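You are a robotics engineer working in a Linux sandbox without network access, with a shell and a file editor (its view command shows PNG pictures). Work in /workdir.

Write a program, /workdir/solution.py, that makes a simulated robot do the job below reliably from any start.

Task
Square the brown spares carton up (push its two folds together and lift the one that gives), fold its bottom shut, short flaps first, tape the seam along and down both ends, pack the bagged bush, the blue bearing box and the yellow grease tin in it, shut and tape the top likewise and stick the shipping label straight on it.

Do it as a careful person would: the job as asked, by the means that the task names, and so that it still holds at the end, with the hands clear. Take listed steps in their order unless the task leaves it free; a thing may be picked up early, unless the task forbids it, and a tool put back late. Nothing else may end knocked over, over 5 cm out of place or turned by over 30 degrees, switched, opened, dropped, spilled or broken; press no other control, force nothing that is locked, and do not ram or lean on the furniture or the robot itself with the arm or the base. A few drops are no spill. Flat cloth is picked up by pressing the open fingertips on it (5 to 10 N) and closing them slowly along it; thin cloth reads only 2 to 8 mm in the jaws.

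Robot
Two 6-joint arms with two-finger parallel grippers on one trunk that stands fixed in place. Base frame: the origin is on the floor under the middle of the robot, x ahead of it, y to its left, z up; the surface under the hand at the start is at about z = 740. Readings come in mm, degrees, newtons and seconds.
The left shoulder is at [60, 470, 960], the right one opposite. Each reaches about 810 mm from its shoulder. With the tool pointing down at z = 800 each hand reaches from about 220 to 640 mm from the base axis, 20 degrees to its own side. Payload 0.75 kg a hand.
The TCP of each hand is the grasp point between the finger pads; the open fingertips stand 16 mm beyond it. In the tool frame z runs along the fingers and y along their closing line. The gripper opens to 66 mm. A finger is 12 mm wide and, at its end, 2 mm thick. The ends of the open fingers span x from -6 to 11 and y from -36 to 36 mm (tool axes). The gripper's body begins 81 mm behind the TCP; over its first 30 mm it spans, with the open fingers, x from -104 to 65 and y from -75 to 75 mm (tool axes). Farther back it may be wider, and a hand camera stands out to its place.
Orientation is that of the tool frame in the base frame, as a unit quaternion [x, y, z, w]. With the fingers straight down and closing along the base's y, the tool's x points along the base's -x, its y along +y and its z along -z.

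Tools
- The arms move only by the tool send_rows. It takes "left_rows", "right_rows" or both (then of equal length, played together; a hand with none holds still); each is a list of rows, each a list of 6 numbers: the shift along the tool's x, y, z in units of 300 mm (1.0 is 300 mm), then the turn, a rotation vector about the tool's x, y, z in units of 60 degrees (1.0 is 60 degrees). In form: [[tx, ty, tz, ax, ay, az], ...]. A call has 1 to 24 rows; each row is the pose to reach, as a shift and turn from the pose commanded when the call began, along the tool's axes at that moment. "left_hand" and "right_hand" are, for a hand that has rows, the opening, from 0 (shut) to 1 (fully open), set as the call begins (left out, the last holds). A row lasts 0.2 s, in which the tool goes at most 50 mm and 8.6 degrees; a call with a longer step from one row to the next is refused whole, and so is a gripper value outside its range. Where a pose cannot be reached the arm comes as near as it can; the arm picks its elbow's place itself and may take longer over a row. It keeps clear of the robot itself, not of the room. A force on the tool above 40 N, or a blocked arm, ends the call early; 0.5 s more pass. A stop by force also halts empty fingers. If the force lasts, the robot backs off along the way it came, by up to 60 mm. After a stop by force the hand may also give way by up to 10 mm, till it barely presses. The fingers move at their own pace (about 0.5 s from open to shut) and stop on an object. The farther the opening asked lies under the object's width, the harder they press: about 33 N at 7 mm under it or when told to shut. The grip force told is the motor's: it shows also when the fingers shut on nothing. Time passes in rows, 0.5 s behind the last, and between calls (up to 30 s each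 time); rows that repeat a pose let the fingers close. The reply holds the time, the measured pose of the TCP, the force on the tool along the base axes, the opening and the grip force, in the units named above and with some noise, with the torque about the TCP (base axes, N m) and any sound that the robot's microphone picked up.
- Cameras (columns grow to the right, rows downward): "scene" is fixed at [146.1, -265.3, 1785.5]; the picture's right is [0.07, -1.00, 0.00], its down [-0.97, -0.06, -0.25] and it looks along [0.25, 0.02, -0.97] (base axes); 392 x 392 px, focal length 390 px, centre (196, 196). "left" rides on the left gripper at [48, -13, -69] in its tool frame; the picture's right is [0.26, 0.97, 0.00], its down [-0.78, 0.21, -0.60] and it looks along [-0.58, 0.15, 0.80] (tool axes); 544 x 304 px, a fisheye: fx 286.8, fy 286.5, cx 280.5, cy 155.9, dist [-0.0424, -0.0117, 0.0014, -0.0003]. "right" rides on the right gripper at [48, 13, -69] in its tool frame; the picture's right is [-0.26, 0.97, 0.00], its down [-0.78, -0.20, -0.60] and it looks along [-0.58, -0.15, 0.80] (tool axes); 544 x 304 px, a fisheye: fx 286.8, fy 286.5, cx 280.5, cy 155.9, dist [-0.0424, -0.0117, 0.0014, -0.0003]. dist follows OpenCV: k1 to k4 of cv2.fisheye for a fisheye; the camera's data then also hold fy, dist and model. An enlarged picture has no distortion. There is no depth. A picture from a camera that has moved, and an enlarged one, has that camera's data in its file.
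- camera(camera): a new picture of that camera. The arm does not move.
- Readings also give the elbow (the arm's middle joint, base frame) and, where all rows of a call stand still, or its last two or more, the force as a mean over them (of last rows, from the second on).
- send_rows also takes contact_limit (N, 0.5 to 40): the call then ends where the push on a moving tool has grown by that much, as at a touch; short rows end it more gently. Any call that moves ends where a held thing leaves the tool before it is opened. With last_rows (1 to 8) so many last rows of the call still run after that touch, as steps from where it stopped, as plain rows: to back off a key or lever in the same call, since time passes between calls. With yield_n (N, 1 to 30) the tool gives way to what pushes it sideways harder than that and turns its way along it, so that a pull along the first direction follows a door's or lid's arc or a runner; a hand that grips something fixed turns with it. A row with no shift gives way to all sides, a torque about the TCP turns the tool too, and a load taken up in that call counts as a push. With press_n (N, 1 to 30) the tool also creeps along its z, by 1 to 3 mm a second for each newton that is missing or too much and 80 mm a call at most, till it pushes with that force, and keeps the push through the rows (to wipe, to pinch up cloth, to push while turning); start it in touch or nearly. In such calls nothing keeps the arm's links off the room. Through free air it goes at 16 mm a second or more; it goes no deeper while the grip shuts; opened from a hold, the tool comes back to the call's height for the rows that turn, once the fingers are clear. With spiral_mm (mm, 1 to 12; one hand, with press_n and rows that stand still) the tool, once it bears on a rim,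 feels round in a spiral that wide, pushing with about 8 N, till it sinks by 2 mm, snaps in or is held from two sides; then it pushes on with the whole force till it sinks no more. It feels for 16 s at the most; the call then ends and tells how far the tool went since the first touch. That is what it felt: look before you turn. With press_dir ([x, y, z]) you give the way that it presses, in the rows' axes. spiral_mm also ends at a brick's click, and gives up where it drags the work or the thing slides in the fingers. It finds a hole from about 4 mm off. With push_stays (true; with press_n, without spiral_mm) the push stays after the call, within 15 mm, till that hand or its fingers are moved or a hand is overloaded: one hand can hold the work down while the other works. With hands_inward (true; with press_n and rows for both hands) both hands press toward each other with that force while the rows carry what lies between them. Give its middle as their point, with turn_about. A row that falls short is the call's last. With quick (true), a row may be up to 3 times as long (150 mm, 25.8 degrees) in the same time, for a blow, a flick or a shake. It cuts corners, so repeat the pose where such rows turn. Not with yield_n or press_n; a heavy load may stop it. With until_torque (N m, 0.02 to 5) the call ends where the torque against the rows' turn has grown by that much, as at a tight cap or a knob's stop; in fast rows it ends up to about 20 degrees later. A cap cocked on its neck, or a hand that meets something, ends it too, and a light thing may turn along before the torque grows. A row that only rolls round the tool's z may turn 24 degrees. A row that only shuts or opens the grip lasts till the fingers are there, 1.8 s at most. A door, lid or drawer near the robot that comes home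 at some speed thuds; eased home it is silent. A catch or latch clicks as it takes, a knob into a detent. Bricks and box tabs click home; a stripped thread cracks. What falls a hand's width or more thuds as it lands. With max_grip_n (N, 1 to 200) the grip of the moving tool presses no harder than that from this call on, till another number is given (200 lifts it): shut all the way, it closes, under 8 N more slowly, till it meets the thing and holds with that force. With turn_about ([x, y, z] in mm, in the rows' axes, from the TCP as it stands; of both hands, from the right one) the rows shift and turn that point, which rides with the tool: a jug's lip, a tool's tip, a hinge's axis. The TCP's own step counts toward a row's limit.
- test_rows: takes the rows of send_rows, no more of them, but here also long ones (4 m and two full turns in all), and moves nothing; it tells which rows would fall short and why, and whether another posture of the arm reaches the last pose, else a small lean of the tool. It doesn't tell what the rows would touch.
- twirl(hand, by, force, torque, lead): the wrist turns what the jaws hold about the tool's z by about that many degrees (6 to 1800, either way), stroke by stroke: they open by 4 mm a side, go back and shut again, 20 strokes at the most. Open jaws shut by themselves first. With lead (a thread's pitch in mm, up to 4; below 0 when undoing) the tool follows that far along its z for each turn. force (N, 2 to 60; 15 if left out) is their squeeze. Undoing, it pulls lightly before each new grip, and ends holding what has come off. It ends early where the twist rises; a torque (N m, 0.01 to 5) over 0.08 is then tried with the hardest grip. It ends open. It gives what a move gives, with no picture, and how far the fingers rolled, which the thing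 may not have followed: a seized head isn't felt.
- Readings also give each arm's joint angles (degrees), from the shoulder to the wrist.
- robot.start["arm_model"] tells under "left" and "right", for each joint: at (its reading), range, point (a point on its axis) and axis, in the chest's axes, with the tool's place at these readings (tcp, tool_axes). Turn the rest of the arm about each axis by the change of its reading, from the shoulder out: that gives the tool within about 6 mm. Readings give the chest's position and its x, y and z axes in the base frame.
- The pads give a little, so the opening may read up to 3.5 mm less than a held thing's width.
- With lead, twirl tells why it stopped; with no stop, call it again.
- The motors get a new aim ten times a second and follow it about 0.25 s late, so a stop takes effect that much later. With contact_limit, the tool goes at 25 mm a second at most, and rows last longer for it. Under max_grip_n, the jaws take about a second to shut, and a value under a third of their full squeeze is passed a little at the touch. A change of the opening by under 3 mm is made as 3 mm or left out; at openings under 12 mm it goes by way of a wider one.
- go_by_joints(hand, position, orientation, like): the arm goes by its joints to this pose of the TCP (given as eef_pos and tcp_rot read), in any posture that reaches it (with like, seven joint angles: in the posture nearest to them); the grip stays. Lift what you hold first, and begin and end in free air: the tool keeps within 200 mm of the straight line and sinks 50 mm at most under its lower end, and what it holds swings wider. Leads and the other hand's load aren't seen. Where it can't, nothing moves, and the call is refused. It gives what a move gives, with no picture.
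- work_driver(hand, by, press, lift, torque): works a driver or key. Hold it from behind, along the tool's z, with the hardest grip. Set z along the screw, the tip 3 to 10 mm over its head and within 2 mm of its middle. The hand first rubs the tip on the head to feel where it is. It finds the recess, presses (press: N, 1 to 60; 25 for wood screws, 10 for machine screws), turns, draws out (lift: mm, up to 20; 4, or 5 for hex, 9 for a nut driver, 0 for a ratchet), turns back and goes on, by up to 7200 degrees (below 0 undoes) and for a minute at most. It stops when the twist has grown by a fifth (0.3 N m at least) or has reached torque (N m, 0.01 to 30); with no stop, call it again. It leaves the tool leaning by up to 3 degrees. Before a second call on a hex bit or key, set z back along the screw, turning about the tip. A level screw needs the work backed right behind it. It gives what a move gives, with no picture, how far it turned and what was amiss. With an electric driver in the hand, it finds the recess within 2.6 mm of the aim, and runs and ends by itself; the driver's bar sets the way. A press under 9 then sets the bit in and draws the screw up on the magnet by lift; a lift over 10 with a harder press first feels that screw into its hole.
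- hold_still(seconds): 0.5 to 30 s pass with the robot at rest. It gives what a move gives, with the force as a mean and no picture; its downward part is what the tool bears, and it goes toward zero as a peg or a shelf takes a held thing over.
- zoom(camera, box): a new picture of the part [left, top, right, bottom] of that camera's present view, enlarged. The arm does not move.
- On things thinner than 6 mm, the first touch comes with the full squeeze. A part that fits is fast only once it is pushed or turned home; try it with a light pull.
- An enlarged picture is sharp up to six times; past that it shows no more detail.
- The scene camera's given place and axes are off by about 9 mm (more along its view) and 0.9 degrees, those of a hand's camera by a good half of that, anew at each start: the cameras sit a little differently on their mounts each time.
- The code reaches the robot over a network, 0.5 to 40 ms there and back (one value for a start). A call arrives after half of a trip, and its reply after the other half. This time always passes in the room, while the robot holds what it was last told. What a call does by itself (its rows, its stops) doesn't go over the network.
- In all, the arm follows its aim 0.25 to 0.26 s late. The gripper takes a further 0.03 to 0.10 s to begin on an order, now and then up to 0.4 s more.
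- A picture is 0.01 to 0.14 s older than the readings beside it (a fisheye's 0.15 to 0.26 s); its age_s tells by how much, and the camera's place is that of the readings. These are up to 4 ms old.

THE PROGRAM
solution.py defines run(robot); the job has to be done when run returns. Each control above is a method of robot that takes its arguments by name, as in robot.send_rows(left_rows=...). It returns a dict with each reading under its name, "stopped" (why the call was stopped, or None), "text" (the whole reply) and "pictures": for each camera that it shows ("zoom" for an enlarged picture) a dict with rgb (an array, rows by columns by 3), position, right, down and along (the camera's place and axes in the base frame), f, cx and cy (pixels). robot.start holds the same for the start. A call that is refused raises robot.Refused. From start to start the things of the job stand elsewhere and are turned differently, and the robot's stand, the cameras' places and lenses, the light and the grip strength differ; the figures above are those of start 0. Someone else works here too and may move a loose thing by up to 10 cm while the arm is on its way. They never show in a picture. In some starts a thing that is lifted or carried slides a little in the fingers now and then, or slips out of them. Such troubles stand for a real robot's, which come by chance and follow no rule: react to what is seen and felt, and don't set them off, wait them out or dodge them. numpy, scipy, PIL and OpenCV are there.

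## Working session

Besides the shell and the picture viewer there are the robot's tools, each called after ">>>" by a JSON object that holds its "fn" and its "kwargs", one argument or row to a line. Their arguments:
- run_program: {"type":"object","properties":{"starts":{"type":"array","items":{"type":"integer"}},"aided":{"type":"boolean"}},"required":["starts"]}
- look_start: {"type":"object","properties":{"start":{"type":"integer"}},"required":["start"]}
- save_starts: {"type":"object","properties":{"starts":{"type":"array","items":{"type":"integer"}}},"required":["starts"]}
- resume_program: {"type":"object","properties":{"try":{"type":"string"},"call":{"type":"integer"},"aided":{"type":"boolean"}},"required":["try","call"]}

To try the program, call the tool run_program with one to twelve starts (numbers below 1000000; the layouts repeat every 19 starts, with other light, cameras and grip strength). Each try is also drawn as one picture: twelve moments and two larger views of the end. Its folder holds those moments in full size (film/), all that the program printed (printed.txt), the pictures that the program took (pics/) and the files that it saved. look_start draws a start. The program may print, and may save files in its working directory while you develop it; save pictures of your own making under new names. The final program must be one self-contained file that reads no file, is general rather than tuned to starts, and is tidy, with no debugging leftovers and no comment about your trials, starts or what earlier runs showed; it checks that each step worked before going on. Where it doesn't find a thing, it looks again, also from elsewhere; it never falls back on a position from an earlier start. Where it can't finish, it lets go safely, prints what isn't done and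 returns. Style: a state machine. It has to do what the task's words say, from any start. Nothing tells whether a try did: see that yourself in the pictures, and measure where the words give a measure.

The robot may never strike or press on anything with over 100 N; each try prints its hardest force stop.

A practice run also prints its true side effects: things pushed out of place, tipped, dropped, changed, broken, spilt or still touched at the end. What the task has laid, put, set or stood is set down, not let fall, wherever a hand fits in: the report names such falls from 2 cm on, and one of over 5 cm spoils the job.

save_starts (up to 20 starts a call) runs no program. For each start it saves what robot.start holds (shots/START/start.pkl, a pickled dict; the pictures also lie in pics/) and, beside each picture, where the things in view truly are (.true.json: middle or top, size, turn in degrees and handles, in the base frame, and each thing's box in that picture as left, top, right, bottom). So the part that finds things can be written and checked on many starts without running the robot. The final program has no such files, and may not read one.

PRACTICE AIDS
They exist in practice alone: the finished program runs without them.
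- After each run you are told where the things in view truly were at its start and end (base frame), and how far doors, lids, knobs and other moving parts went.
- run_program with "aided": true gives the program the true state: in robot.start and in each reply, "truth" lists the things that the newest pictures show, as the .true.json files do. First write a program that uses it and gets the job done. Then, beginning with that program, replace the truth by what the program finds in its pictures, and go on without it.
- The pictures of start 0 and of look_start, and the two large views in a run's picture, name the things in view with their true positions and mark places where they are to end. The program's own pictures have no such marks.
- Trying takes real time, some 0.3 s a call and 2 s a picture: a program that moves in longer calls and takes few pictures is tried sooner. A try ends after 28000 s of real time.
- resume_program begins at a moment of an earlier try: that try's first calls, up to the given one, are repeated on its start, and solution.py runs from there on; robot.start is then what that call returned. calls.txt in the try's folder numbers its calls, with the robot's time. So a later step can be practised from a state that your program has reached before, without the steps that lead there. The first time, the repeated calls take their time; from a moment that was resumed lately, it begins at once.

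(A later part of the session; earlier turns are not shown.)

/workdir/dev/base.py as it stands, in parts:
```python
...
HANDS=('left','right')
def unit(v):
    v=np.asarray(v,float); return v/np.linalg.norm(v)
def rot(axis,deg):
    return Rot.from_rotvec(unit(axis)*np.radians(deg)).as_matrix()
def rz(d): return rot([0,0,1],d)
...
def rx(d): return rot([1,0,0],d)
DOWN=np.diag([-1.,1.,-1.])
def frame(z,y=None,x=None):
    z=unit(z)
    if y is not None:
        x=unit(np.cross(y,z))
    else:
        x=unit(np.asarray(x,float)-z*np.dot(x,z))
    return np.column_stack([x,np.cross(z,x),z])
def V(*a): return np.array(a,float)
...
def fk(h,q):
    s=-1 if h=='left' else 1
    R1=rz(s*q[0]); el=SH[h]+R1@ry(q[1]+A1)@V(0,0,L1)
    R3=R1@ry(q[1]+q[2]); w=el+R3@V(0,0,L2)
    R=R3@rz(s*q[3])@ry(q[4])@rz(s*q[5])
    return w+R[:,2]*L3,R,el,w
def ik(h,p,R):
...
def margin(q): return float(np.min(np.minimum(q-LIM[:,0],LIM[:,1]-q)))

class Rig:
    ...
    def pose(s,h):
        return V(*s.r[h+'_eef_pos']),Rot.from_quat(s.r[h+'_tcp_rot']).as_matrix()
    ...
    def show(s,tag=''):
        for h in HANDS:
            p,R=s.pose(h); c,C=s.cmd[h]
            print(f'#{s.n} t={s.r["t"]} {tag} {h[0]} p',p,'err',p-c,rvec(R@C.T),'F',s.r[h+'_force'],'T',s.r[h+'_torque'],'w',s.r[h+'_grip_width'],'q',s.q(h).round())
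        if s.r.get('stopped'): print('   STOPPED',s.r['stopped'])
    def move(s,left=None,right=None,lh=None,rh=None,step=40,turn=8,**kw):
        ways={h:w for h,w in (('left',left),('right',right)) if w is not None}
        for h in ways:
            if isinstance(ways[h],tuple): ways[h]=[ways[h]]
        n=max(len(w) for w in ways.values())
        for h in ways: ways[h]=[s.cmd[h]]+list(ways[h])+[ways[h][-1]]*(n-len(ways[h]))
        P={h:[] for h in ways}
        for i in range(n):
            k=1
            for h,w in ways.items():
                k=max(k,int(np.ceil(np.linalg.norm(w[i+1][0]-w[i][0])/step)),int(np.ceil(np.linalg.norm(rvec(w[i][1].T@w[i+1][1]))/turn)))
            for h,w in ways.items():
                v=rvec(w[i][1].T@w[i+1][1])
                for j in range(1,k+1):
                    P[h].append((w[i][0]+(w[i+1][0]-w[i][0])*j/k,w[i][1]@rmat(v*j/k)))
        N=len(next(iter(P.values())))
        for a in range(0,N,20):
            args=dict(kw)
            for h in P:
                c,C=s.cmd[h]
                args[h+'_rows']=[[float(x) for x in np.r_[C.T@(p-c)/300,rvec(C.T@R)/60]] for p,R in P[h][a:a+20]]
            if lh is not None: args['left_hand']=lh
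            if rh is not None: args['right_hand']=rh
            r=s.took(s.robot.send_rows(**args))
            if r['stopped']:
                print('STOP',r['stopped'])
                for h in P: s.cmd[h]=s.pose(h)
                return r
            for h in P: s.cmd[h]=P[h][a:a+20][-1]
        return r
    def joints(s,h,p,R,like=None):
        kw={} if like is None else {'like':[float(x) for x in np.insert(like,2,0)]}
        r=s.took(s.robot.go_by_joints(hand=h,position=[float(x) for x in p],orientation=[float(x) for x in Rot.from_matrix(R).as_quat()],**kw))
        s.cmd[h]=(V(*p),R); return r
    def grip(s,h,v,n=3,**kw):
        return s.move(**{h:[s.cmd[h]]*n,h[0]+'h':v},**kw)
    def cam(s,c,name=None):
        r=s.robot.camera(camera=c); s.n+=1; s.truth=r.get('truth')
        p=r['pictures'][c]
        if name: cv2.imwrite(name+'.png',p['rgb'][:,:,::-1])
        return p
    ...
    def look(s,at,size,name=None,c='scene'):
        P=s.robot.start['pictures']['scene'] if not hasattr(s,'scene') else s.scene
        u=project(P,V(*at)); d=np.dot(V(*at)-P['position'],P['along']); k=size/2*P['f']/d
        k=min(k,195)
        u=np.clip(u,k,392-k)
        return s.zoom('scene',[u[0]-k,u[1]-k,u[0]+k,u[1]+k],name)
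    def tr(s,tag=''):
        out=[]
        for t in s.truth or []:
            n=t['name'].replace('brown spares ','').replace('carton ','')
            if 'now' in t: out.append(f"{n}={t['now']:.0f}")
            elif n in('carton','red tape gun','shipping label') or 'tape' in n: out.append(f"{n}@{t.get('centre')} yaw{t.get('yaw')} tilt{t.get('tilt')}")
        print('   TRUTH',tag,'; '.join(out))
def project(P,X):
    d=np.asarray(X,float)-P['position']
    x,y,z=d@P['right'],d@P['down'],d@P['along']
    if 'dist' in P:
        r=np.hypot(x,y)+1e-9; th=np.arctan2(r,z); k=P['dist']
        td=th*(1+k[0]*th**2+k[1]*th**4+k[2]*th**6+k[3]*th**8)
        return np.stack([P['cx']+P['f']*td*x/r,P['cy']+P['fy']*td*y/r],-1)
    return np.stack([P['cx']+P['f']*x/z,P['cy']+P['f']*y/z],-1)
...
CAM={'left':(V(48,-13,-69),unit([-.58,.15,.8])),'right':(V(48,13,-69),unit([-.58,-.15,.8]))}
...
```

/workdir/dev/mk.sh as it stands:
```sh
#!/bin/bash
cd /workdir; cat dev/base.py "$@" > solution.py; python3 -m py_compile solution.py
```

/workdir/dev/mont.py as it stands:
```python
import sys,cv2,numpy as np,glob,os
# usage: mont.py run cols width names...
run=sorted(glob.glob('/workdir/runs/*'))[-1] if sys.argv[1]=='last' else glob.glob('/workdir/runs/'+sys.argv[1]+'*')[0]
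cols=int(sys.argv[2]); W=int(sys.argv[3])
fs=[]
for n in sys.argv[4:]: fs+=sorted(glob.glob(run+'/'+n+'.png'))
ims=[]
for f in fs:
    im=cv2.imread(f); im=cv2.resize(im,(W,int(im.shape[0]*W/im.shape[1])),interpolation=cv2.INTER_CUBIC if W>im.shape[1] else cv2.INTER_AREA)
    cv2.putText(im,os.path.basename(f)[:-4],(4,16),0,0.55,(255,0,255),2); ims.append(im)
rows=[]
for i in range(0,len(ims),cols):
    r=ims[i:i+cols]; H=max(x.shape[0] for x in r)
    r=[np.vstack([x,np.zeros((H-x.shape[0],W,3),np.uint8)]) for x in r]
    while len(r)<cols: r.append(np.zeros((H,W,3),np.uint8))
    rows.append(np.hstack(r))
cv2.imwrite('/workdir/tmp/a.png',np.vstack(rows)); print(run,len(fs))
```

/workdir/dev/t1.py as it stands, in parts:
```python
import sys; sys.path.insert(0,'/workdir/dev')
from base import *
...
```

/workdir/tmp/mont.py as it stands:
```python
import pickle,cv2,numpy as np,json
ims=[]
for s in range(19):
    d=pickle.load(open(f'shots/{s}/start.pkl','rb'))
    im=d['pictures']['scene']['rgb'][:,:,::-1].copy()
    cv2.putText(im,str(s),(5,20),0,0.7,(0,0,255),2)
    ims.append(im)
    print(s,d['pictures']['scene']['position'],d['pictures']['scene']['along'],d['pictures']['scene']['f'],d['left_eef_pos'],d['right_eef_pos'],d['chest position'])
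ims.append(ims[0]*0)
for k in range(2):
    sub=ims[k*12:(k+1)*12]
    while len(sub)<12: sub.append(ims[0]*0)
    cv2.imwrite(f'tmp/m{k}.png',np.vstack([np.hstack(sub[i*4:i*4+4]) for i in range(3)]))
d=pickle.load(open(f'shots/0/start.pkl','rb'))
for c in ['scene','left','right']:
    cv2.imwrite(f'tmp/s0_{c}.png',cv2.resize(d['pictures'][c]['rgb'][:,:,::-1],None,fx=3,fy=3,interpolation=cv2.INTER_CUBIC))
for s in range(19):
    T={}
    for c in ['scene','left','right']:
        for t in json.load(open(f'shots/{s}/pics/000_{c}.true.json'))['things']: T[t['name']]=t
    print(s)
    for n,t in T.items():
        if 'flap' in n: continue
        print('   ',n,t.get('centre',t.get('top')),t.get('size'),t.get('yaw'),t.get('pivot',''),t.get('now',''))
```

```bash
cd /workdir; R=$(ls -d runs/* | tail -1); cut -c1-900 $R/printed.txt; python3 dev/mont.py last 3 520 'z?' 'v7' 'v1' sc
```

```text
#0 t=0.0 start l p [332.8 115.3 994.9] err [0. 0. 0.] [0. 0. 0.] F [-0.5, -0.6, 0.1] T [0.0, -0.01, 0.03] w 65.9 q [52. 19. 77.  0. 85. 52.]
#0 t=0.0 start r p [ 352.7 -223.  1006.5] err [0. 0. 0.] [0. 0. 0.] F [0.4, -0.5, 0.1] T [-0.02, 0.0, 0.02] w 65.9 q [40.  6. 93.  0. 82. 40.]
1.9638886451721191 dict_keys(['stopped', 'text', 't', 'left_eef_pos', 'left_tcp_rot', 'left_force', 'left_torque', 'left_grip_width', 'left_grasp_force', 'left_joint angles', 'left_elbow', 'right_eef_pos', 'right_tcp_rot', 'right_force', 'right_torque', 'right_grip_width', 'right_grasp_force', 'right_joint angles', 'right_elbow', "left joints allow a turn about the tool's z of", "right joints allow a turn about the tool's z of", 'chest position', 'chest axes', 'truth', 'pictures']) t: 1.8
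left_eef_pos: [349.5, 249.3, 997.4]
left_tcp_rot: [0.0, 1.0, 0.002, -0.004]
left_force: [2.4, -2.5, 1.0]
left_torque: [0.04, 0.04, -0.01]
left_grip_width: 65.9
left_grasp_force: 0.1
left_joint angles: [37.2, 2.4, 0.0, 99.1, 0.2, 79.0, 37.1]
left_elbow: [117.0, 425.8, 1257.0]
right_eef_pos: [399.9, -449.0, 998.4]
right_tcp_rot: [0.0, 1.0, 0.002, -0.007]
right_force: [-1.1, 0.6, -0.5]
right_torque: [-0.01, 0.08, 0.0]
right_grip_width: 65.9
right_grasp_force: 0.1
right_joint angles: [3.3, -1.8, 0.0, 104.0, 0.4, 78.6, 3.2]
right_elbow: [109.9, -467.0, 1261.9]
left joints allow a turn about the tool's z of: [210.0, -130.0]
right joints allow a turn about the tool's z of: [170.0, -170.0]
chest position: [0.0, -0.1, 959.9]
chest axes: [[1.0, 0.0, 0.0], [0.0, 1.0, 0.0], [0.0, 0.0, 1.0]]
#1 t=1.8  l p [349.5 249.3 997.4] err [-0.5 -0.7 -2.6] [ 0.2  0.5 -0. ] F [2.4, -2.5, 1.0] T [0.04, 0.04, -0.01] w 65.9 q [37.  2. 99.  0. 79. 37.]
#1 t=1.8  r p [ 399.9 -449.   998.4] err [-0.1  1.  -1.6] [0.2 0.8 0. ] F [-1.1, 0.6, -0.5] T [-0.01, 0.08, 0.0] w 65.9 q [  3.  -2. 104.   0.  79.   3.]
[{'name': 'brown spares carton', 'centre': [420.0, -145.0, 742.0], 'size': [240.0, 101.0, 4.0], 'yaw': -90.0, 'tilt': 0, 'foot_top_z': [740.0, 743.0]}, {'name': 'bagged bush', 'centre': [479.0, 24.0, 760.0], 'size': [42.0, 42.0, 40.0], 'yaw': 2.0, 'tilt': 0, 'foot_top_z': [740.0, 780.0]}, {'name': 'brown spares carton inside', 'top': [375.0, -145.0, 828.0], 'size': [228.0, 158.0], 'yaw': -90.0}, {'name': 'blue bearing box', 'centre': [333.0, 129.0, 751.0], 'size': [52.0, 52.0, 22.0], 'yaw': 61.0, 'tilt': 0, 'foot_top_z': [740.0, 762.0]}, {'name': 'yellow grease tin', 'centre': [444.0, 146.0, 755.0], 'size': [50.0, 50.0, 30.0], 'yaw': 51.0, 'tilt': 0, 'foot_top_z': [740.0, 770.0]}, {'name': 'shipping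 label', 'centre': [550.0, 80.0, 815.0], 'size': [76.0, 114.0, 0.0], 'yaw': -90.0, 'tilt': 0, 'foot_top_z': [814.0, 816.0]}, {'name': 'red tape gun', 'centre': [449.0, -566.0, 769.0], 'size': 
#3 t=3.2  l p [349.2 249.6 997.4] err [-0.8 -0.4 -2.6] [ 0.1  0.5 -0.1] F [2.5, -2.2, 0.4] T [0.09, 0.02, -0.01] w 65.9 q [37.  2. 99.  0. 79. 37.]
#3 t=3.2  r p [ 414.4 -563.4  973.9] err [-2.3  2.8 -0.5] [ 0.7 -0.1 -0.3] F [-2.5, 0.7, -0.2] T [0.05, -0.07, 0.0] w 65.9 q [-16.  17.  86.   2.  98. -20.]
   TRUTH  carton@[420.0, -145.0, 742.0] yaw-90.0 tilt0; shipping label@[550.0, 80.0, 815.0] yaw-90.0 tilt0; red tape gun@[449.0, -566.0, 769.0] yaw10.0 tilt0; right wall=2; right bottom flap=-0; right top flap=-0; back wall=178; back bottom flap=0; back top flap=0; left bottom flap=0; left wall=2
#6 t=4.8  l p [349.1 249.8 997.3] err [-0.9 -0.2 -2.7] [ 0.1  0.5 -0.1] F [1.5, -1.1, 0.5] T [0.06, 0.02, 0.01] w 65.9 q [37.  2. 99.  0. 79. 37.]
#6 t=4.8  r p [ 550.3 -543.1  880.7] err [-0.5  2.1 -0.7] [ 0.8  0.1 -0.2] F [-4.2, 1.0, -0.3] T [-0.02, -0.04, 0.0] w 65.9 q [-10.  56.  36.   4. 113. -13.]
#9 t=7.7  l p [349.2 249.9 997.4] err [-0.8 -0.1 -2.6] [ 0.   0.6 -0.1] F [1.4, -1.4, 0.1] T [0.04, 0.03, 0.01] w 65.9 q [37.  2. 99.  0. 79. 37.]
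#9 t=7.7  r p [ 536.8 -444.3  843.2] err [ -1.    2.  -10.1] [0.7 1.2 0.1] F [3.0, 0.3, -1.2] T [0.03, 0.08, -0.03] w 65.9 q [  8.  27.  96. -16.  47.  83.]
#12 t=8.9  l p [349.1 250.  997.4] err [-0.9  0.  -2.6] [ 0.   0.6 -0.1] F [0.9, -1.6, 0.8] T [0.05, 0.04, 0.02] w 65.9 q [37.  2. 99.  0. 79. 37.]
#12 t=8.9  r p [ 480.9 -422.3  865.8] err [ 1.1  2.7 -6.9] [0.5 0.8 0.1] F [2.3, 0.4, 0.0] T [0.05, -0.08, 0.0] w 65.9 q [ 15.  20. 102. -21.  57. 110.]
#16 t=15.0  l p [348.9 250.2 997.6] err [-1.1  0.2 -2.4] [ 0.   0.6 -0.1] F [1.4, -1.1, -0.1] T [0.03, 0.06, -0.04] w 65.9 q [ 37.   2. 100.   0.  79.  37.]
#16 t=15.0  r p [ 539.1 -640.6  852. ] err [ 0.8  3.2 -1.3] [ 0.7  0.3 -0.1] F [1.6, -0.6, 1.6] T [0.02, 0.06, 0.07] w 65.9 q [ -25.   43.   66.   14.   79. -106.]
#20 t=18.6  l p [348.8 250.3 997.8] err [-1.2  0.3 -2.2] [ 0.   0.5 -0. ] F [0.8, -0.5, 0.0] T [0.02, 0.05, 0.0] w 65.9 q [ 37.   2. 100.   0.  79.  37.]
#20 t=18.6  r p [ 546.1 -544.7  925.5] err [-96.6   0.5  63.5] [  0.5 -46.2  -0.6] F [-4.4, 1.4, -0.2] T [-0.08, -0.08, 0.01] w 65.9 q [-10.  58.  25.   4. 125. -12.]
#23 t=21.1  l p [348.8 250.4 997.9] err [-1.2  0.4 -2.1] [-0.1  0.5 -0. ] F [1.3, -0.5, -0.3] T [-0.01, 0.01, -0.01] w 65.9 q [ 37.   2. 100.   0.  79.  37.]
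#23 t=21.1  r p [ 351.3 -297.8  799.9] err [ -59.4    2.4 -112.6] [  0.6 -46.9   0.2] F [0.0, 0.2, 0.1] T [-0.06, 0.05, 0.01] w 65.9 q [ 18.  50.  83.  23. 103.   9.]
44.80488467216492
/workdir/runs/003_start7 9
```

View /workdir/tmp/a.png

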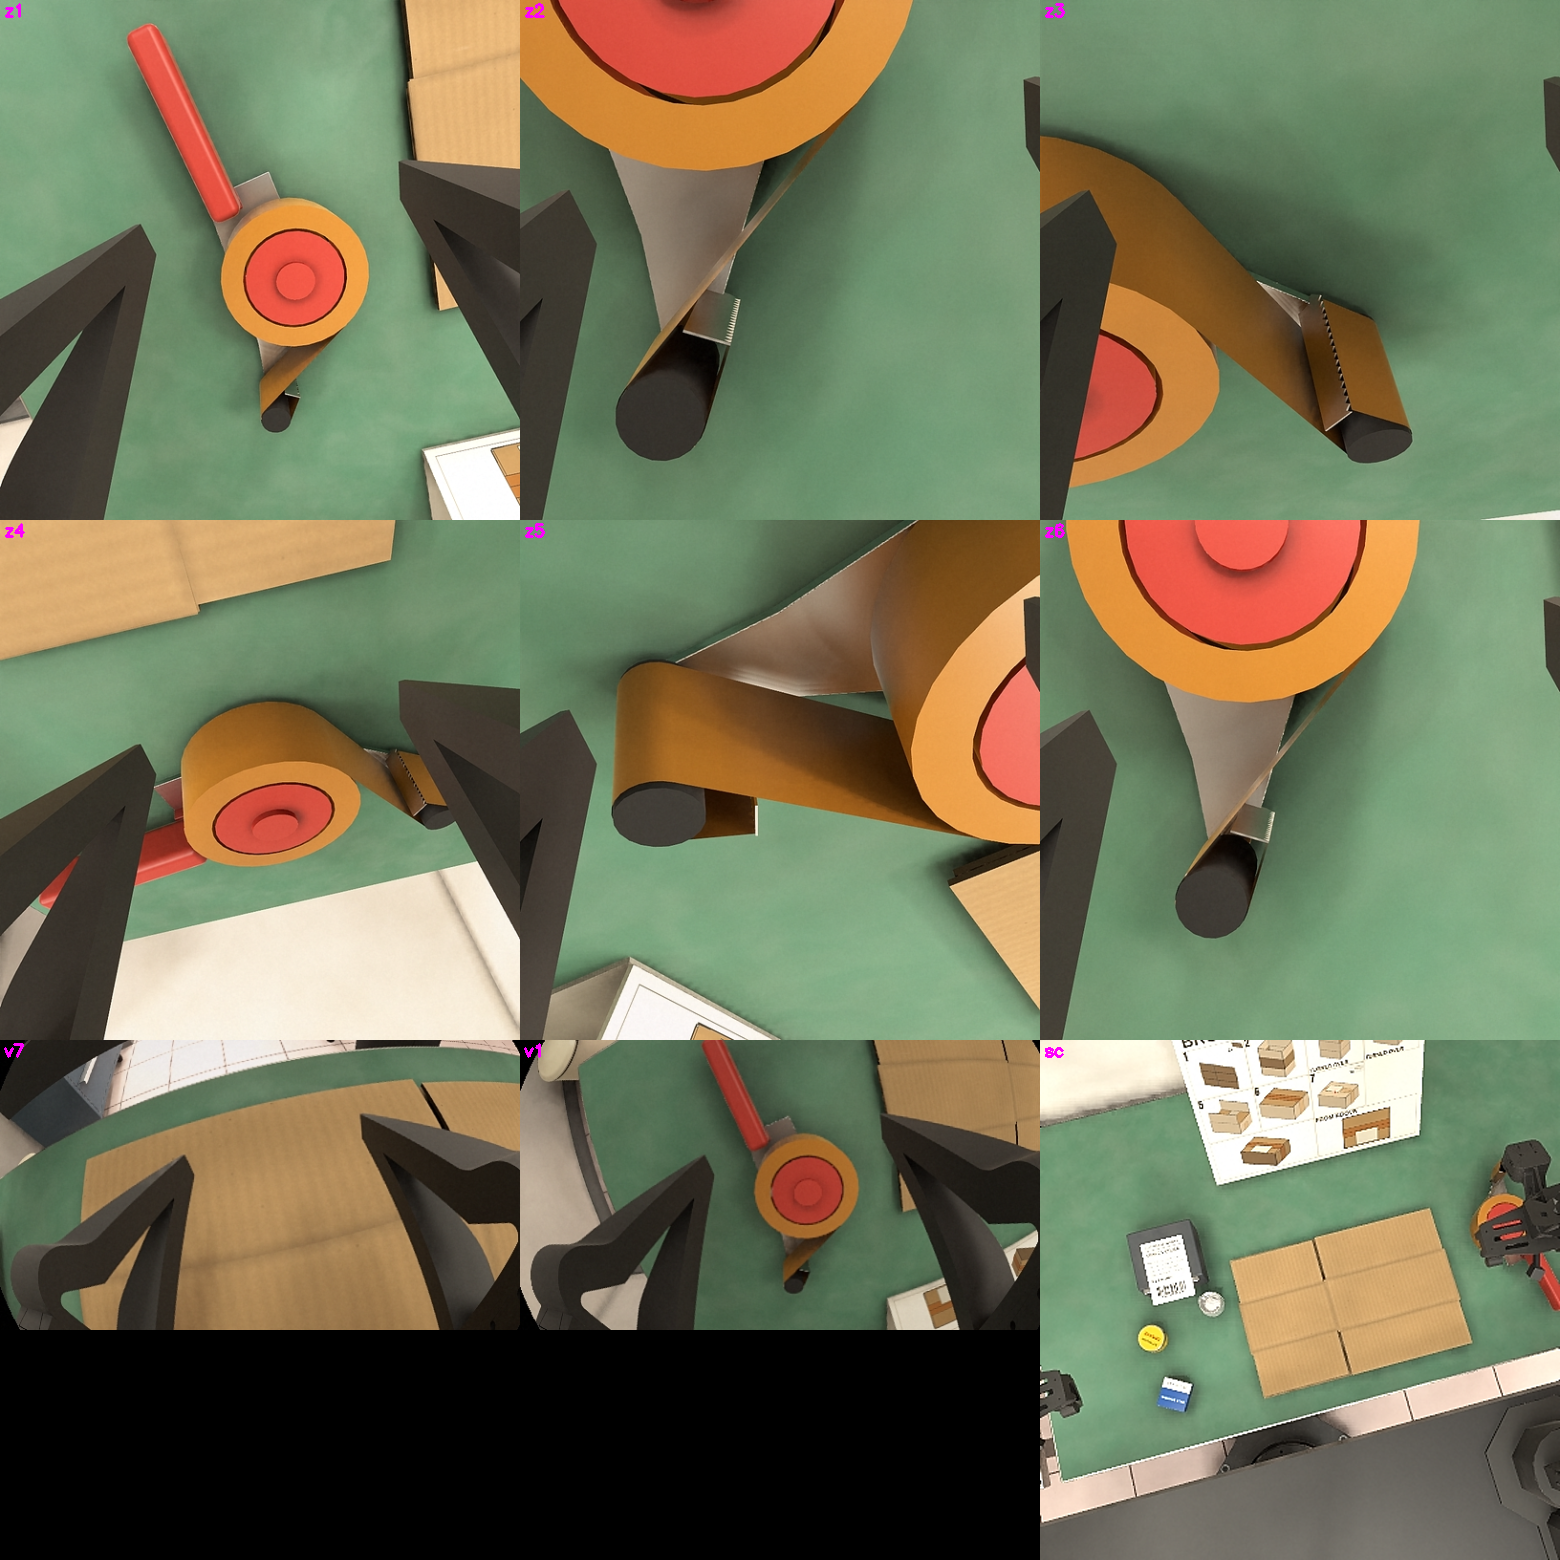

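```bash
cd /workdir; cat > dev/e2.py <<'E'
def run(robot):
    g=Rig(robot)
    g.move(right=(V(400,-450,1000),DOWN),left=(V(350,150,1000),DOWN))
    P=V(340,-97,1100)
    R=frame([0,-1,0],y=[1,0,0])
    g.joints('left',P,R); g.show()
    def shot(n):
        p=g.look(P+V(0,100,0),360,n); pickle.dump((p,g.pose('left')),open(n+'.pkl','wb'))
    shot('g1'); g.grip('left',0); shot('g2'); g.cam('left','c1')
    g.move(left=(P,R@rz(90))); g.show(); shot('g3')
    g.grip('left',1); shot('g4')
    g.move(left=(P,R))
    # squaring
    X=420; A=-25; B=-265+2; 
    RL=rx(-45)@rz(-90)@DOWN; RR=rx(35)@rz(90)@DOWN
    print(ik('left',V(X,A,760),RL),ik('right',V(X,-440,760),RR))
    def tip(t,R): return (t-R[:,2]*16,R)
    g.move(left=tip(V(X,A+20,900),RL),right=tip(V(X,-460,900),RR),lh=0.7,rh=0.7); g.show()
    g.look(V(420,-200,800),700,'s0')
E
dev/mk.sh dev/e2.py
```

```text
(no output)
```

>>> {"fn": "run_program", "kwargs": {
  "starts": [7],
  "aided": true
}}

```text
start 7: the program ran to its end; ended at 16 s after 13 calls; force stops 0; side effects: none; picture: runs/004_start7/film.png
truly, at the start (base frame, mm): brown spares carton middle [420.0, -145.0, 742.0], turned -90.0 degrees; bagged bush middle [479.0, 24.0, 760.0], turned 2.0 degrees; brown spares carton inside top [375.0, -145.0, 828.0], turned -90.0 degrees; blue bearing box middle [333.0, 129.0, 751.0], turned 61.0 degrees; yellow grease tin middle [444.0, 146.0, 755.0], turned 51.0 degrees; shipping label middle [550.0, 80.0, 815.0], turned -90.0 degrees; brown spares carton back bottom flap middle [326.0, -315.0, 752.0], turned to 0.0 degrees (shut 90.0, open 0.0); brown spares carton front bottom flap middle [326.0, -145.0, 742.0], turned to 0.0 degrees (shut 90.0, open 0.0); brown spares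 carton back wall middle [420.0, -315.0, 752.0], turned to 178.0 degrees (shut 90.0, open 0.0); brown spares carton left bottom flap middle [330.0, -110.0, 749.0], turned to 0.0 degrees (shut 90.0, open 0.0); brown spares carton left wall middle [420.0, -110.0, 749.0], turned to 2.0 degrees (shut 90.0, open 0.0); brown spares carton back top flap middle [514.0, -315.0, 752.0], turned to 0.0 degrees (shut 90.0, open 0.0); brown spares carton front top flap middle [514.0, -145.0, 742.0], turned to 0.0 degrees (shut 90.0, open 0.0); brown spares carton left top flap middle [510.0, -110.0, 749.0], turned to 0.0 degrees (shut 90.0, open 0.0); label feeder middle [576.0, 80.0, 777.0], turned -90.0 degrees; red tape gun middle [449.0, -566.0, 769.0], turned 10.0 degrees
truly, at the end (base frame, mm): bagged bush middle [479.0, 24.0, 760.0], turned 2.0 degrees; brown spares carton inside top [375.0, -145.0, 828.0], turned -90.0 degrees; blue bearing box middle [333.0, 129.0, 751.0], turned 61.0 degrees; yellow grease tin middle [444.0, 146.0, 755.0], turned 51.0 degrees; shipping label middle [550.0, 80.0, 815.0], turned -90.0 degrees; red tape gun middle [449.0, -566.0, 769.0], turned 10.0 degrees; brown spares carton right wall middle [420.0, -350.0, 745.0], turned to 2.0 degrees (shut 90.0, open 0.0); brown spares carton left bottom flap middle [330.0, -110.0, 749.0], turned to 0.0 degrees (shut 90.0, open 0.0); brown spares carton back wall middle [420.0, -315.0, 752.0], turned to 178.0 degrees (shut 90.0, open 0.0); brown spares carton right bottom flap middle [330.0, -350.0, 745.0], turned to -0.0 degrees (shut 90.0, open 0.0); brown spares carton right top flap middle [510.0, -350.0, 745.0], turned to -0.0 degrees (shut 90.0, open 0.0); brown spares carton left wall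 middle [420.0, -110.0, 749.0], turned to 2.0 degrees (shut 90.0, open 0.0); brown spares carton front bottom flap middle [326.0, -145.0, 742.0], turned to 0.0 degrees (shut 90.0, open 0.0); brown spares carton back bottom flap middle [326.0, -315.0, 752.0], turned to 0.0 degrees (shut 90.0, open 0.0); brown spares carton back top flap middle [514.0, -315.0, 752.0], turned to 0.0 degrees (shut 90.0, open 0.0); brown spares carton left top flap middle [510.0, -110.0, 749.0], turned to 0.0 degrees (shut 90.0, open 0.0)
truly, parts that move: brown spares carton back bottom flap turns from 90 (shut) to 0 (open) degrees: 0 at the start, 0 to 0 on the way, 0 at the end; brown spares carton front bottom flap turns from 90 (shut) to 0 (open) degrees: 0 at the start, 0 to 0 on the way, 0 at the end; brown spares carton back wall turns from 90 (shut) to 0 (open) degrees: 178 at the start, 178 to 178 on the way, 178 at the end; brown spares carton left bottom flap turns from 90 (shut) to 0 (open) degrees: 0 at the start, 0 to 0 on the way, 0 at the end; brown spares carton left wall turns from 90 (shut) to 0 (open) degrees: 2 at the start, 2 to 2 on the way, 2 at the end; brown spares carton back top flap turns from 90 (shut) to 0 (open) degrees: 0 at the start, 0 to 0 on the way, 0 at the end; brown spares carton front top flap turns from 90 (shut) to 0 (open) degrees: 0 at the start, 0 to 0 on the way, 0 at the end; brown spares carton left top flap turns from 90 (shut) to 0 (open) degrees: 0 at the start, 0 to 0 on the way, 0 at the end
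#2 t=4.7  l p [ 341.2  -96.7 1094.4] err [ 1.2  0.3 -5.6] [ 0.5  0.3 -0.1] F [1.1, -0.5, 0.8] T [-0.03, -0.01, -0.11] w 65.9 q [  52.   26.   86.  115.   42. -122.]
#2 t=4.7  r p [ 400.8 -448.7  998.5] err [ 0.8  1.3 -1.5] [0.3 0.7 0.1] F [-0.9, 0.2, 0.0] T [0.0, 0.05, 0.02] w 65.9 q [  3.  -2. 104.   0.  78.   3.]
#7 t=8.5  l p [ 340.7  -97.3 1089.9] err [  0.7  -0.3 -10.1] [ 1.3 36.6  0.3] F [-2.1, 2.1, 0.0] T [-0.01, 0.02, 0.04] w 0.0 q [  53.   26.   86.  114.   42. -175.]
#7 t=8.5  r p [ 401.2 -448.6  998.8] err [ 1.2  1.4 -1.2] [0.3 0.6 0.1] F [-0.2, -0.3, -0.1] T [-0.03, 0.07, 0.04] w 65.9 q [  3.  -2. 104.   0.  78.   3.]
[array([ 44.5,  52.8,  77.2,  66.1,  33.5, -97.8]), array([  44.5,   52.8,   77.2, -113.9,  -33.5,   82.2])] [array([ -13.2,   32.9,  115.6,   46. ,   50.9, -139.1]), array([ -13.2,   32.9,  115.6, -134. ,  -50.9,   40.9])]
#12 t=16.1  l p [293.7   7.1 896.1] err [-126.3    0.8  -15.2] [ 0.8 36.2  0.2] F [-1.0, 1.2, 0.7] T [0.02, -0.02, 0.05] w 45.9 q [ 46.  32.  94.  65.  60. -67.]
#12 t=16.1  r p [ 418.8 -466.9  913.3] err [-1.2  2.3  0.2] [ 0.6  0.1 -0.4] F [-2.0, 0.5, -0.3] T [-0.02, -0.08, 0.0] w 45.9 q [ -18.   13.  110.   36.   72. -123.]
```

```bash
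cd /workdir; R=$(ls -d runs/* | tail -1); cat > dev/grid.py <<'E'
import sys; sys.path.insert(0,'/workdir/dev')
from base import *
R=sys.argv[1]
for n in ['g1','g2','g3','g4']:
    P,(p,M)=pickle.load(open(f'{R}/{n}.pkl','rb'))
    ax=1 if n in('g1','g2') else 0
    zz,aa=np.meshgrid(np.arange(-260,60,0.45),np.arange(-140,140,0.45))
    X=p+zz[...,None]*M[:,2]+aa[...,None]*M[:,ax]
    u=project(P,X).astype(np.float32)
    im=cv2.remap(P['rgb'][:,:,::-1],u[...,0],u[...,1],cv2.INTER_CUBIC)
    im=(255*(im/255.)**0.6).astype(np.uint8)
    for z in range(-260,60,20):
        c=int((z+260)/.45); cv2.line(im,(c,0),(c,im.shape[0]),(0,255,255) if z==0 else (200,200,200),1); cv2.putText(im,str(z),(c,35),0,0.35,(0,0,255))
    for a in range(-140,140,20):
        c=int((a+140)/.45); cv2.line(im,(0,c),(im.shape[1],c),(0,255,255) if a==0 else (200,200,200),1); cv2.putText(im,str(a),(0,c),0,0.35,(0,0,255))
    cv2.imwrite(f'{R}/r{n}.png',im)
E
python3 dev/grid.py $R; python3 dev/mont.py last 2 711 'rg?' s0 c1
```

```text
/workdir/runs/004_start7 6
```

View /workdir/tmp/a.png

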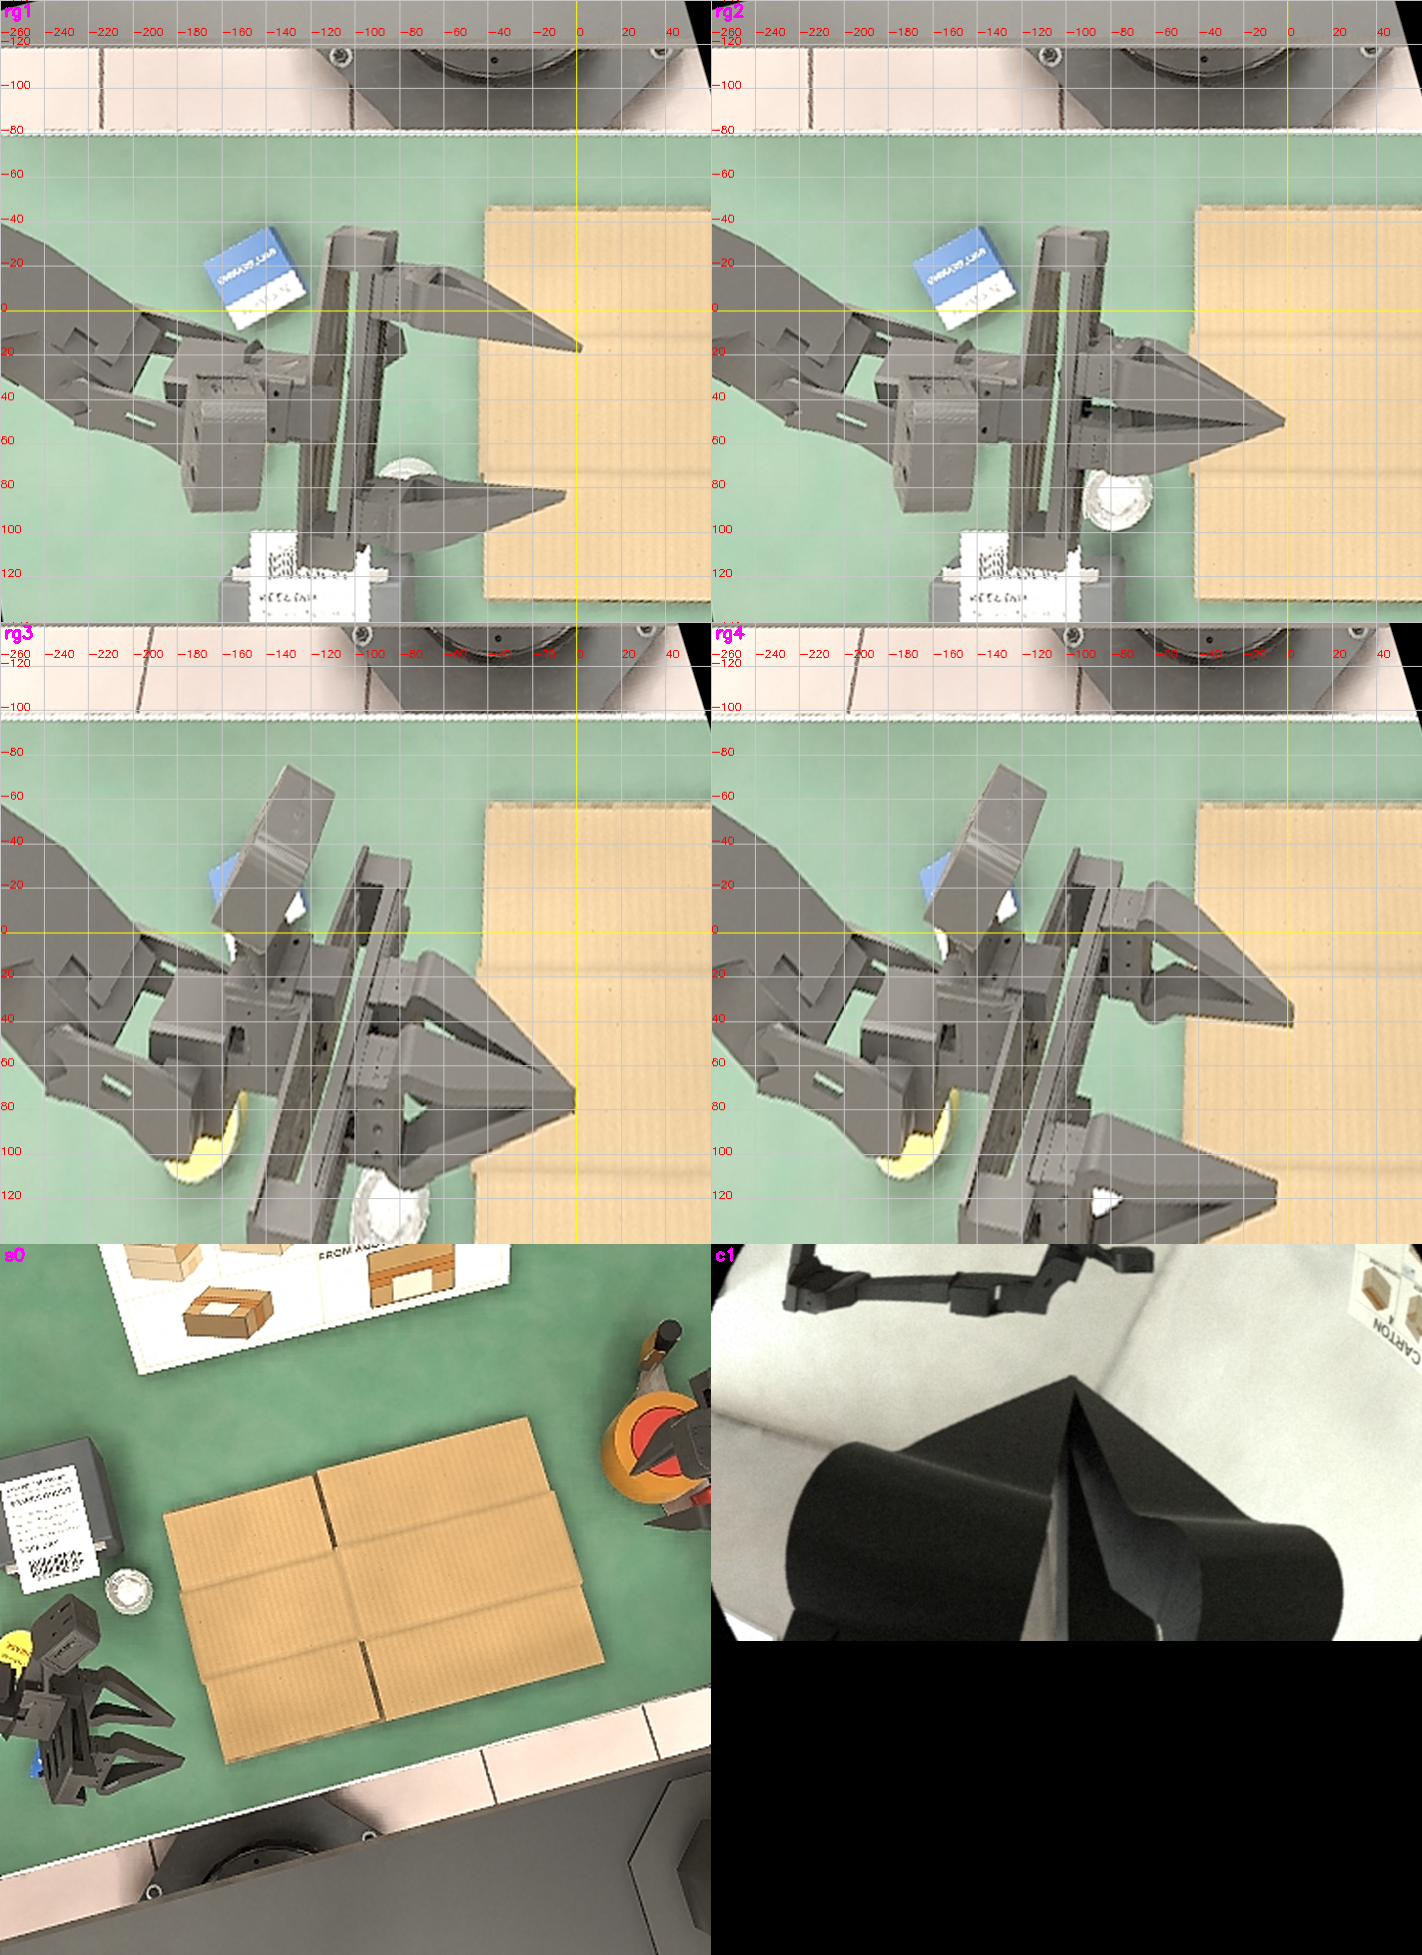

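```bash
cd /workdir; python3 - <<'E'
import re
s=open('dev/base.py').read()
s=s.replace("def unit(v):","LOG=open('log.txt','w') if __name__!='base' else None\ndef say(*a):\n    print(*a,file=LOG,flush=True)\ndef unit(v):",1)
s=s.replace("print(f'#{s.n}","say(f'#{s.n}").replace("print('   STOPPED'","say('   STOPPED'").replace("print('STOP'","say('STOP'").replace("print('   TRUTH'","say('   TRUTH'")
open('dev/base.py','w').write(s)
E
cat > dev/e3.py <<'E'
def run(robot):
    g=Rig(robot); rng=np.random.default_rng(1)
    T={t['name']:t for t in robot.start['truth']}
    park={'left':(V(300,450,1050),DOWN),'right':(V(250,-620,1050),DOWN)}
    g.move(**park)
    data=[]
    p=g.cam('scene'); T.update({t['name']:t for t in g.truth})
    b=T['brown spares carton back wall']; l=T['brown spares carton left wall']
    C=V(*l['centre'])+(V(*b['centre'])-V(*l['centre']))*120/205
    data.append(('scene',g.look(C,560),None))
    for h in HANDS:
        n=0
        while n<22:
            tilt=rng.uniform(0,60); az=rng.uniform(0,360); roll=rng.uniform(-130,130)
            R=rot([np.cos(np.radians(az)),np.sin(np.radians(az)),0],tilt)@rz(roll)@DOWN
            c,a=CAM[h]; d=R@unit(a+V(0.25,0,0.1))
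            if d[2]>-0.55: continue
            P=C-d*rng.uniform(280,380)-R@c
            S=ik(h,P,R)
            if not S or margin(S[0])<8 or S[0][4]<12 or P[2]<880 or P[0]<250 or P[0]>540: continue
            w=fk(h,S[0])[3]
            if w[2]<1010 or w[0]<200: continue
            try: g.joints(h,P,R,like=S[0])
            except robot.Refused as e: say('refused',e); continue
            g.move(**{h:[g.cmd[h]]}); g.show()
            data.append((h,g.cam(h),{k:v for k,v in g.r.items() if k not in('pictures','text','truth')})); n+=1
        g.joints(h,*park[h],like=ik(h,*park[h])[0])
    pickle.dump((data,T),open('data.pkl','wb'))
E
dev/mk.sh dev/e3.py
```

```text
(no output)
```

>>> {"fn": "run_program", "kwargs": {
  "starts": [7,13,10],
  "aided": true
}}

```text
start 7: the program ran to its end; ended at 134 s after 137 calls; force stops 0; side effects: none; picture: runs/005_start7/film.png
truly, at the start (base frame, mm): brown spares carton middle [420.0, -145.0, 742.0], turned -90.0 degrees; bagged bush middle [479.0, 24.0, 760.0], turned 2.0 degrees; brown spares carton inside top [375.0, -145.0, 828.0], turned -90.0 degrees; blue bearing box middle [333.0, 129.0, 751.0], turned 61.0 degrees; yellow grease tin middle [444.0, 146.0, 755.0], turned 51.0 degrees; shipping label middle [550.0, 80.0, 815.0], turned -90.0 degrees; brown spares carton back bottom flap middle [326.0, -315.0, 752.0], turned to 0.0 degrees (shut 90.0, open 0.0); brown spares carton front bottom flap middle [326.0, -145.0, 742.0], turned to 0.0 degrees (shut 90.0, open 0.0); brown spares carton back wall middle [420.0, -315.0, 752.0], turned to 178.0 degrees (shut 90.0, open 0.0); brown spares carton left bottom flap middle [330.0, -110.0, 749.0], turned to 0.0 degrees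 (shut 90.0, open 0.0); brown spares carton left wall middle [420.0, -110.0, 749.0], turned to 2.0 degrees (shut 90.0, open 0.0); brown spares carton back top flap middle [514.0, -315.0, 752.0], turned to 0.0 degrees (shut 90.0, open 0.0); brown spares carton front top flap middle [514.0, -145.0, 742.0], turned to 0.0 degrees (shut 90.0, open 0.0); brown spares carton left top flap middle [510.0, -110.0, 749.0], turned to 0.0 degrees (shut 90.0, open 0.0); label feeder middle [576.0, 80.0, 777.0], turned -90.0 degrees; red tape gun middle [449.0, -566.0, 769.0], turned 10.0 degrees
truly, at the end (base frame, mm): bagged bush middle [479.0, 24.0, 760.0], turned 2.0 degrees; brown spares carton inside top [375.0, -145.0, 828.0], turned -90.0 degrees; blue bearing box middle [333.0, 129.0, 751.0], turned 61.0 degrees; yellow grease tin middle [444.0, 146.0, 755.0], turned 51.0 degrees; shipping label middle [550.0, 80.0, 815.0], turned -90.0 degrees; red tape gun middle [449.0, -566.0, 769.0], turned 10.0 degrees; brown spares carton right bottom flap middle [330.0, -350.0, 745.0], turned to -0.0 degrees (shut 90.0, open 0.0); brown spares carton back bottom flap middle [326.0, -315.0, 752.0], turned to 0.0 degrees (shut 90.0, open 0.0)
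truly, parts that move: brown spares carton back bottom flap turns from 90 (shut) to 0 (open) degrees: 0 at the start, 0 to 0 on the way, 0 at the end; brown spares carton front bottom flap turns from 90 (shut) to 0 (open) degrees: 0 at the start, 0 to 0 on the way, 0 at the end; brown spares carton back wall turns from 90 (shut) to 0 (open) degrees: 178 at the start, 178 to 178 on the way, 178 at the end; brown spares carton left bottom flap turns from 90 (shut) to 0 (open) degrees: 0 at the start, 0 to 0 on the way, 0 at the end; brown spares carton left wall turns from 90 (shut) to 0 (open) degrees: 2 at the start, 2 to 2 on the way, 2 at the end; brown spares carton back top flap turns from 90 (shut) to 0 (open) degrees: 0 at the start, 0 to 0 on the way, 0 at the end; brown spares carton front top flap turns from 90 (shut) to 0 (open) degrees: 0 at the start, 0 to 0 on the way, 0 at the end; brown spares carton left top flap turns from 90 (shut) to 0 (open) degrees: 0 at the start, 0 to 0 on the way, 0 at the end

start 13: the program ran to its end; ended at 131 s after 137 calls; force stops 0; side effects: none; picture: runs/005_start13/film.png
truly, at the start (base frame, mm): brown spares carton middle [370.0, -145.0, 742.0], turned -90.0 degrees; bagged bush middle [369.0, 117.0, 760.0], turned 138.0 degrees; brown spares carton inside top [325.0, -145.0, 828.0], turned -90.0 degrees; blue bearing box middle [284.0, 238.0, 751.0], turned -159.0 degrees; yellow grease tin middle [261.0, 49.0, 755.0], turned -103.0 degrees; shipping label middle [500.0, 80.0, 815.0], turned -90.0 degrees; label feeder middle [526.0, 80.0, 777.0], turned -90.0 degrees; brown spares carton left bottom flap middle [280.0, -110.0, 749.0], turned to 0.0 degrees (shut 90.0, open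 0.0); brown spares carton left wall middle [370.0, -110.0, 749.0], turned to 2.0 degrees (shut 90.0, open 0.0); brown spares carton front bottom flap middle [276.0, -145.0, 742.0], turned to 0.0 degrees (shut 90.0, open 0.0); brown spares carton left top flap middle [460.0, -110.0, 749.0], turned to 0.0 degrees (shut 90.0, open 0.0); brown spares carton back bottom flap middle [276.0, -315.0, 752.0], turned to 0.0 degrees (shut 90.0, open 0.0); brown spares carton back wall middle [370.0, -315.0, 752.0], turned to 178.0 degrees (shut 90.0, open 0.0); brown spares carton front top flap middle [464.0, -145.0, 742.0], turned to 0.0 degrees (shut 90.0, open 0.0); brown spares carton back top flap middle [464.0, -315.0, 752.0], turned to 0.0 degrees (shut 90.0, open 0.0)
truly, at the end (base frame, mm): bagged bush middle [369.0, 117.0, 760.0], turned 138.0 degrees; brown spares carton inside top [325.0, -145.0, 828.0], turned -90.0 degrees; blue bearing box middle [284.0, 238.0, 751.0], turned -159.0 degrees; yellow grease tin middle [261.0, 49.0, 755.0], turned -103.0 degrees; shipping label middle [500.0, 80.0, 815.0], turned -90.0 degrees; red tape gun middle [399.0, -566.0, 769.0], turned 10.0 degrees; cross divider middle [435.0, 618.0, 768.0], turned 0.0 degrees; cross divider middle [435.0, 666.0, 768.0], turned 0.0 degrees; divider stand middle [383.0, 690.0, 753.0], turned -90.0 degrees; brown spares carton right bottom flap middle [280.0, -350.0, 745.0], turned to -0.0 degrees (shut 90.0, open 0.0); cross divider middle [435.0, 714.0, 768.0], turned 0.0 degrees; brown spares carton right wall middle [370.0, -350.0, 745.0], turned to 2.0 degrees (shut 90.0, open 0.0); brown spares carton back bottom flap middle [276.0, -315.0, 752.0], turned to 0.0 degrees (shut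 90.0, open 0.0); brown spares carton back wall middle [370.0, -315.0, 752.0], turned to 178.0 degrees (shut 90.0, open 0.0)
truly, parts that move: brown spares carton left bottom flap turns from 90 (shut) to 0 (open) degrees: 0 at the start, 0 to 0 on the way, 0 at the end; brown spares carton left wall turns from 90 (shut) to 0 (open) degrees: 2 at the start, 2 to 2 on the way, 2 at the end; brown spares carton front bottom flap turns from 90 (shut) to 0 (open) degrees: 0 at the start, 0 to 0 on the way, 0 at the end; brown spares carton left top flap turns from 90 (shut) to 0 (open) degrees: 0 at the start, 0 to 0 on the way, 0 at the end; brown spares carton back bottom flap turns from 90 (shut) to 0 (open) degrees: 0 at the start, 0 to 0 on the way, 0 at the end; brown spares carton back wall turns from 90 (shut) to 0 (open) degrees: 178 at the start, 178 to 178 on the way, 178 at the end; brown spares carton front top flap turns from 90 (shut) to 0 (open) degrees: 0 at the start, 0 to 0 on the way, 0 at the end; brown spares carton back top flap turns from 90 (shut) to 0 (open) degrees: 0 at the start, 0 to 0 on the way, 0 at the end

start 10: the program ran to its end; ended at 127 s after 137 calls; force stops 0; side effects: none; picture: runs/005_start10/film.png
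truly, at the start (base frame, mm): brown spares carton middle [470.0, -245.0, 742.0], turned -90.0 degrees; bagged bush middle [431.0, 41.0, 760.0], turned -36.0 degrees; brown spares carton inside top [425.0, -245.0, 828.0], turned -90.0 degrees; blue bearing box middle [551.0, 107.0, 751.0], turned -136.0 degrees; yellow grease tin middle [454.0, 125.0, 755.0], turned -27.0 degrees; shipping label middle [600.0, -20.0, 815.0], turned -90.0 degrees; brown spares carton front bottom flap middle [376.0, -245.0, 742.0], turned to 0.0 degrees (shut 90.0, open 0.0); brown spares carton left bottom flap middle [380.0, -210.0, 749.0], turned to 0.0 degrees (shut 90.0, open 0.0); brown spares carton back bottom flap middle [376.0, -415.0, 752.0], turned to 0.0 degrees (shut 90.0, open 0.0); brown spares carton left wall middle [470.0, -210.0, 749.0], turned to 2.0 degrees (shut 90.0, open 0.0); brown spares carton back wall middle [470.0, -415.0, 752.0], turned to 178.0 degrees (shut 90.0, open 0.0); brown spares carton left top flap middle [560.0, -210.0, 749.0], turned to 0.0 degrees (shut 90.0, open 0.0); brown spares carton front top flap middle [564.0, -245.0, 742.0], turned to 0.0 degrees (shut 90.0, open 0.0); brown spares carton back top flap middle [564.0, -415.0, 752.0], turned to 0.0 degrees (shut 90.0, open 0.0); label feeder middle [626.0, -20.0, 777.0], turned -90.0 degrees
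truly, at the end (base frame, mm): brown spares carton middle [470.0, -245.0, 742.0], turned -90.0 degrees; bagged bush middle [431.0, 41.0, 760.0], turned -36.0 degrees; brown spares carton inside top [425.0, -245.0, 828.0], turned -90.0 degrees; blue bearing box middle [551.0, 107.0, 751.0], turned -136.0 degrees; yellow grease tin middle [454.0, 125.0, 755.0], turned -27.0 degrees; shipping label middle [600.0, -20.0, 815.0], turned -90.0 degrees; brown spares carton back bottom flap middle [376.0, -415.0, 752.0], turned to 0.0 degrees (shut 90.0, open 0.0); red tape gun middle [499.0, -666.0, 769.0], turned 10.0 degrees; brown spares carton back wall middle [470.0, -415.0, 752.0], turned to 178.0 degrees (shut 90.0, open 0.0)
truly, parts that move: brown spares carton front bottom flap turns from 90 (shut) to 0 (open) degrees: 0 at the start, 0 to 0 on the way, 0 at the end; brown spares carton left bottom flap turns from 90 (shut) to 0 (open) degrees: 0 at the start, 0 to 0 on the way, 0 at the end; brown spares carton back bottom flap turns from 90 (shut) to 0 (open) degrees: 0 at the start, 0 to 0 on the way, 0 at the end; brown spares carton left wall turns from 90 (shut) to 0 (open) degrees: 2 at the start, 2 to 2 on the way, 2 at the end; brown spares carton back wall turns from 90 (shut) to 0 (open) degrees: 178 at the start, 178 to 178 on the way, 178 at the end; brown spares carton left top flap turns from 90 (shut) to 0 (open) degrees: 0 at the start, 0 to 0 on the way, 0 at the end; brown spares carton front top flap turns from 90 (shut) to 0 (open) degrees: 0 at the start, 0 to 0 on the way, 0 at the end; brown spares carton back top flap turns from 90 (shut) to 0 (open) degrees: 0 at the start, 0 to 0 on the way, 0 at the end
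```

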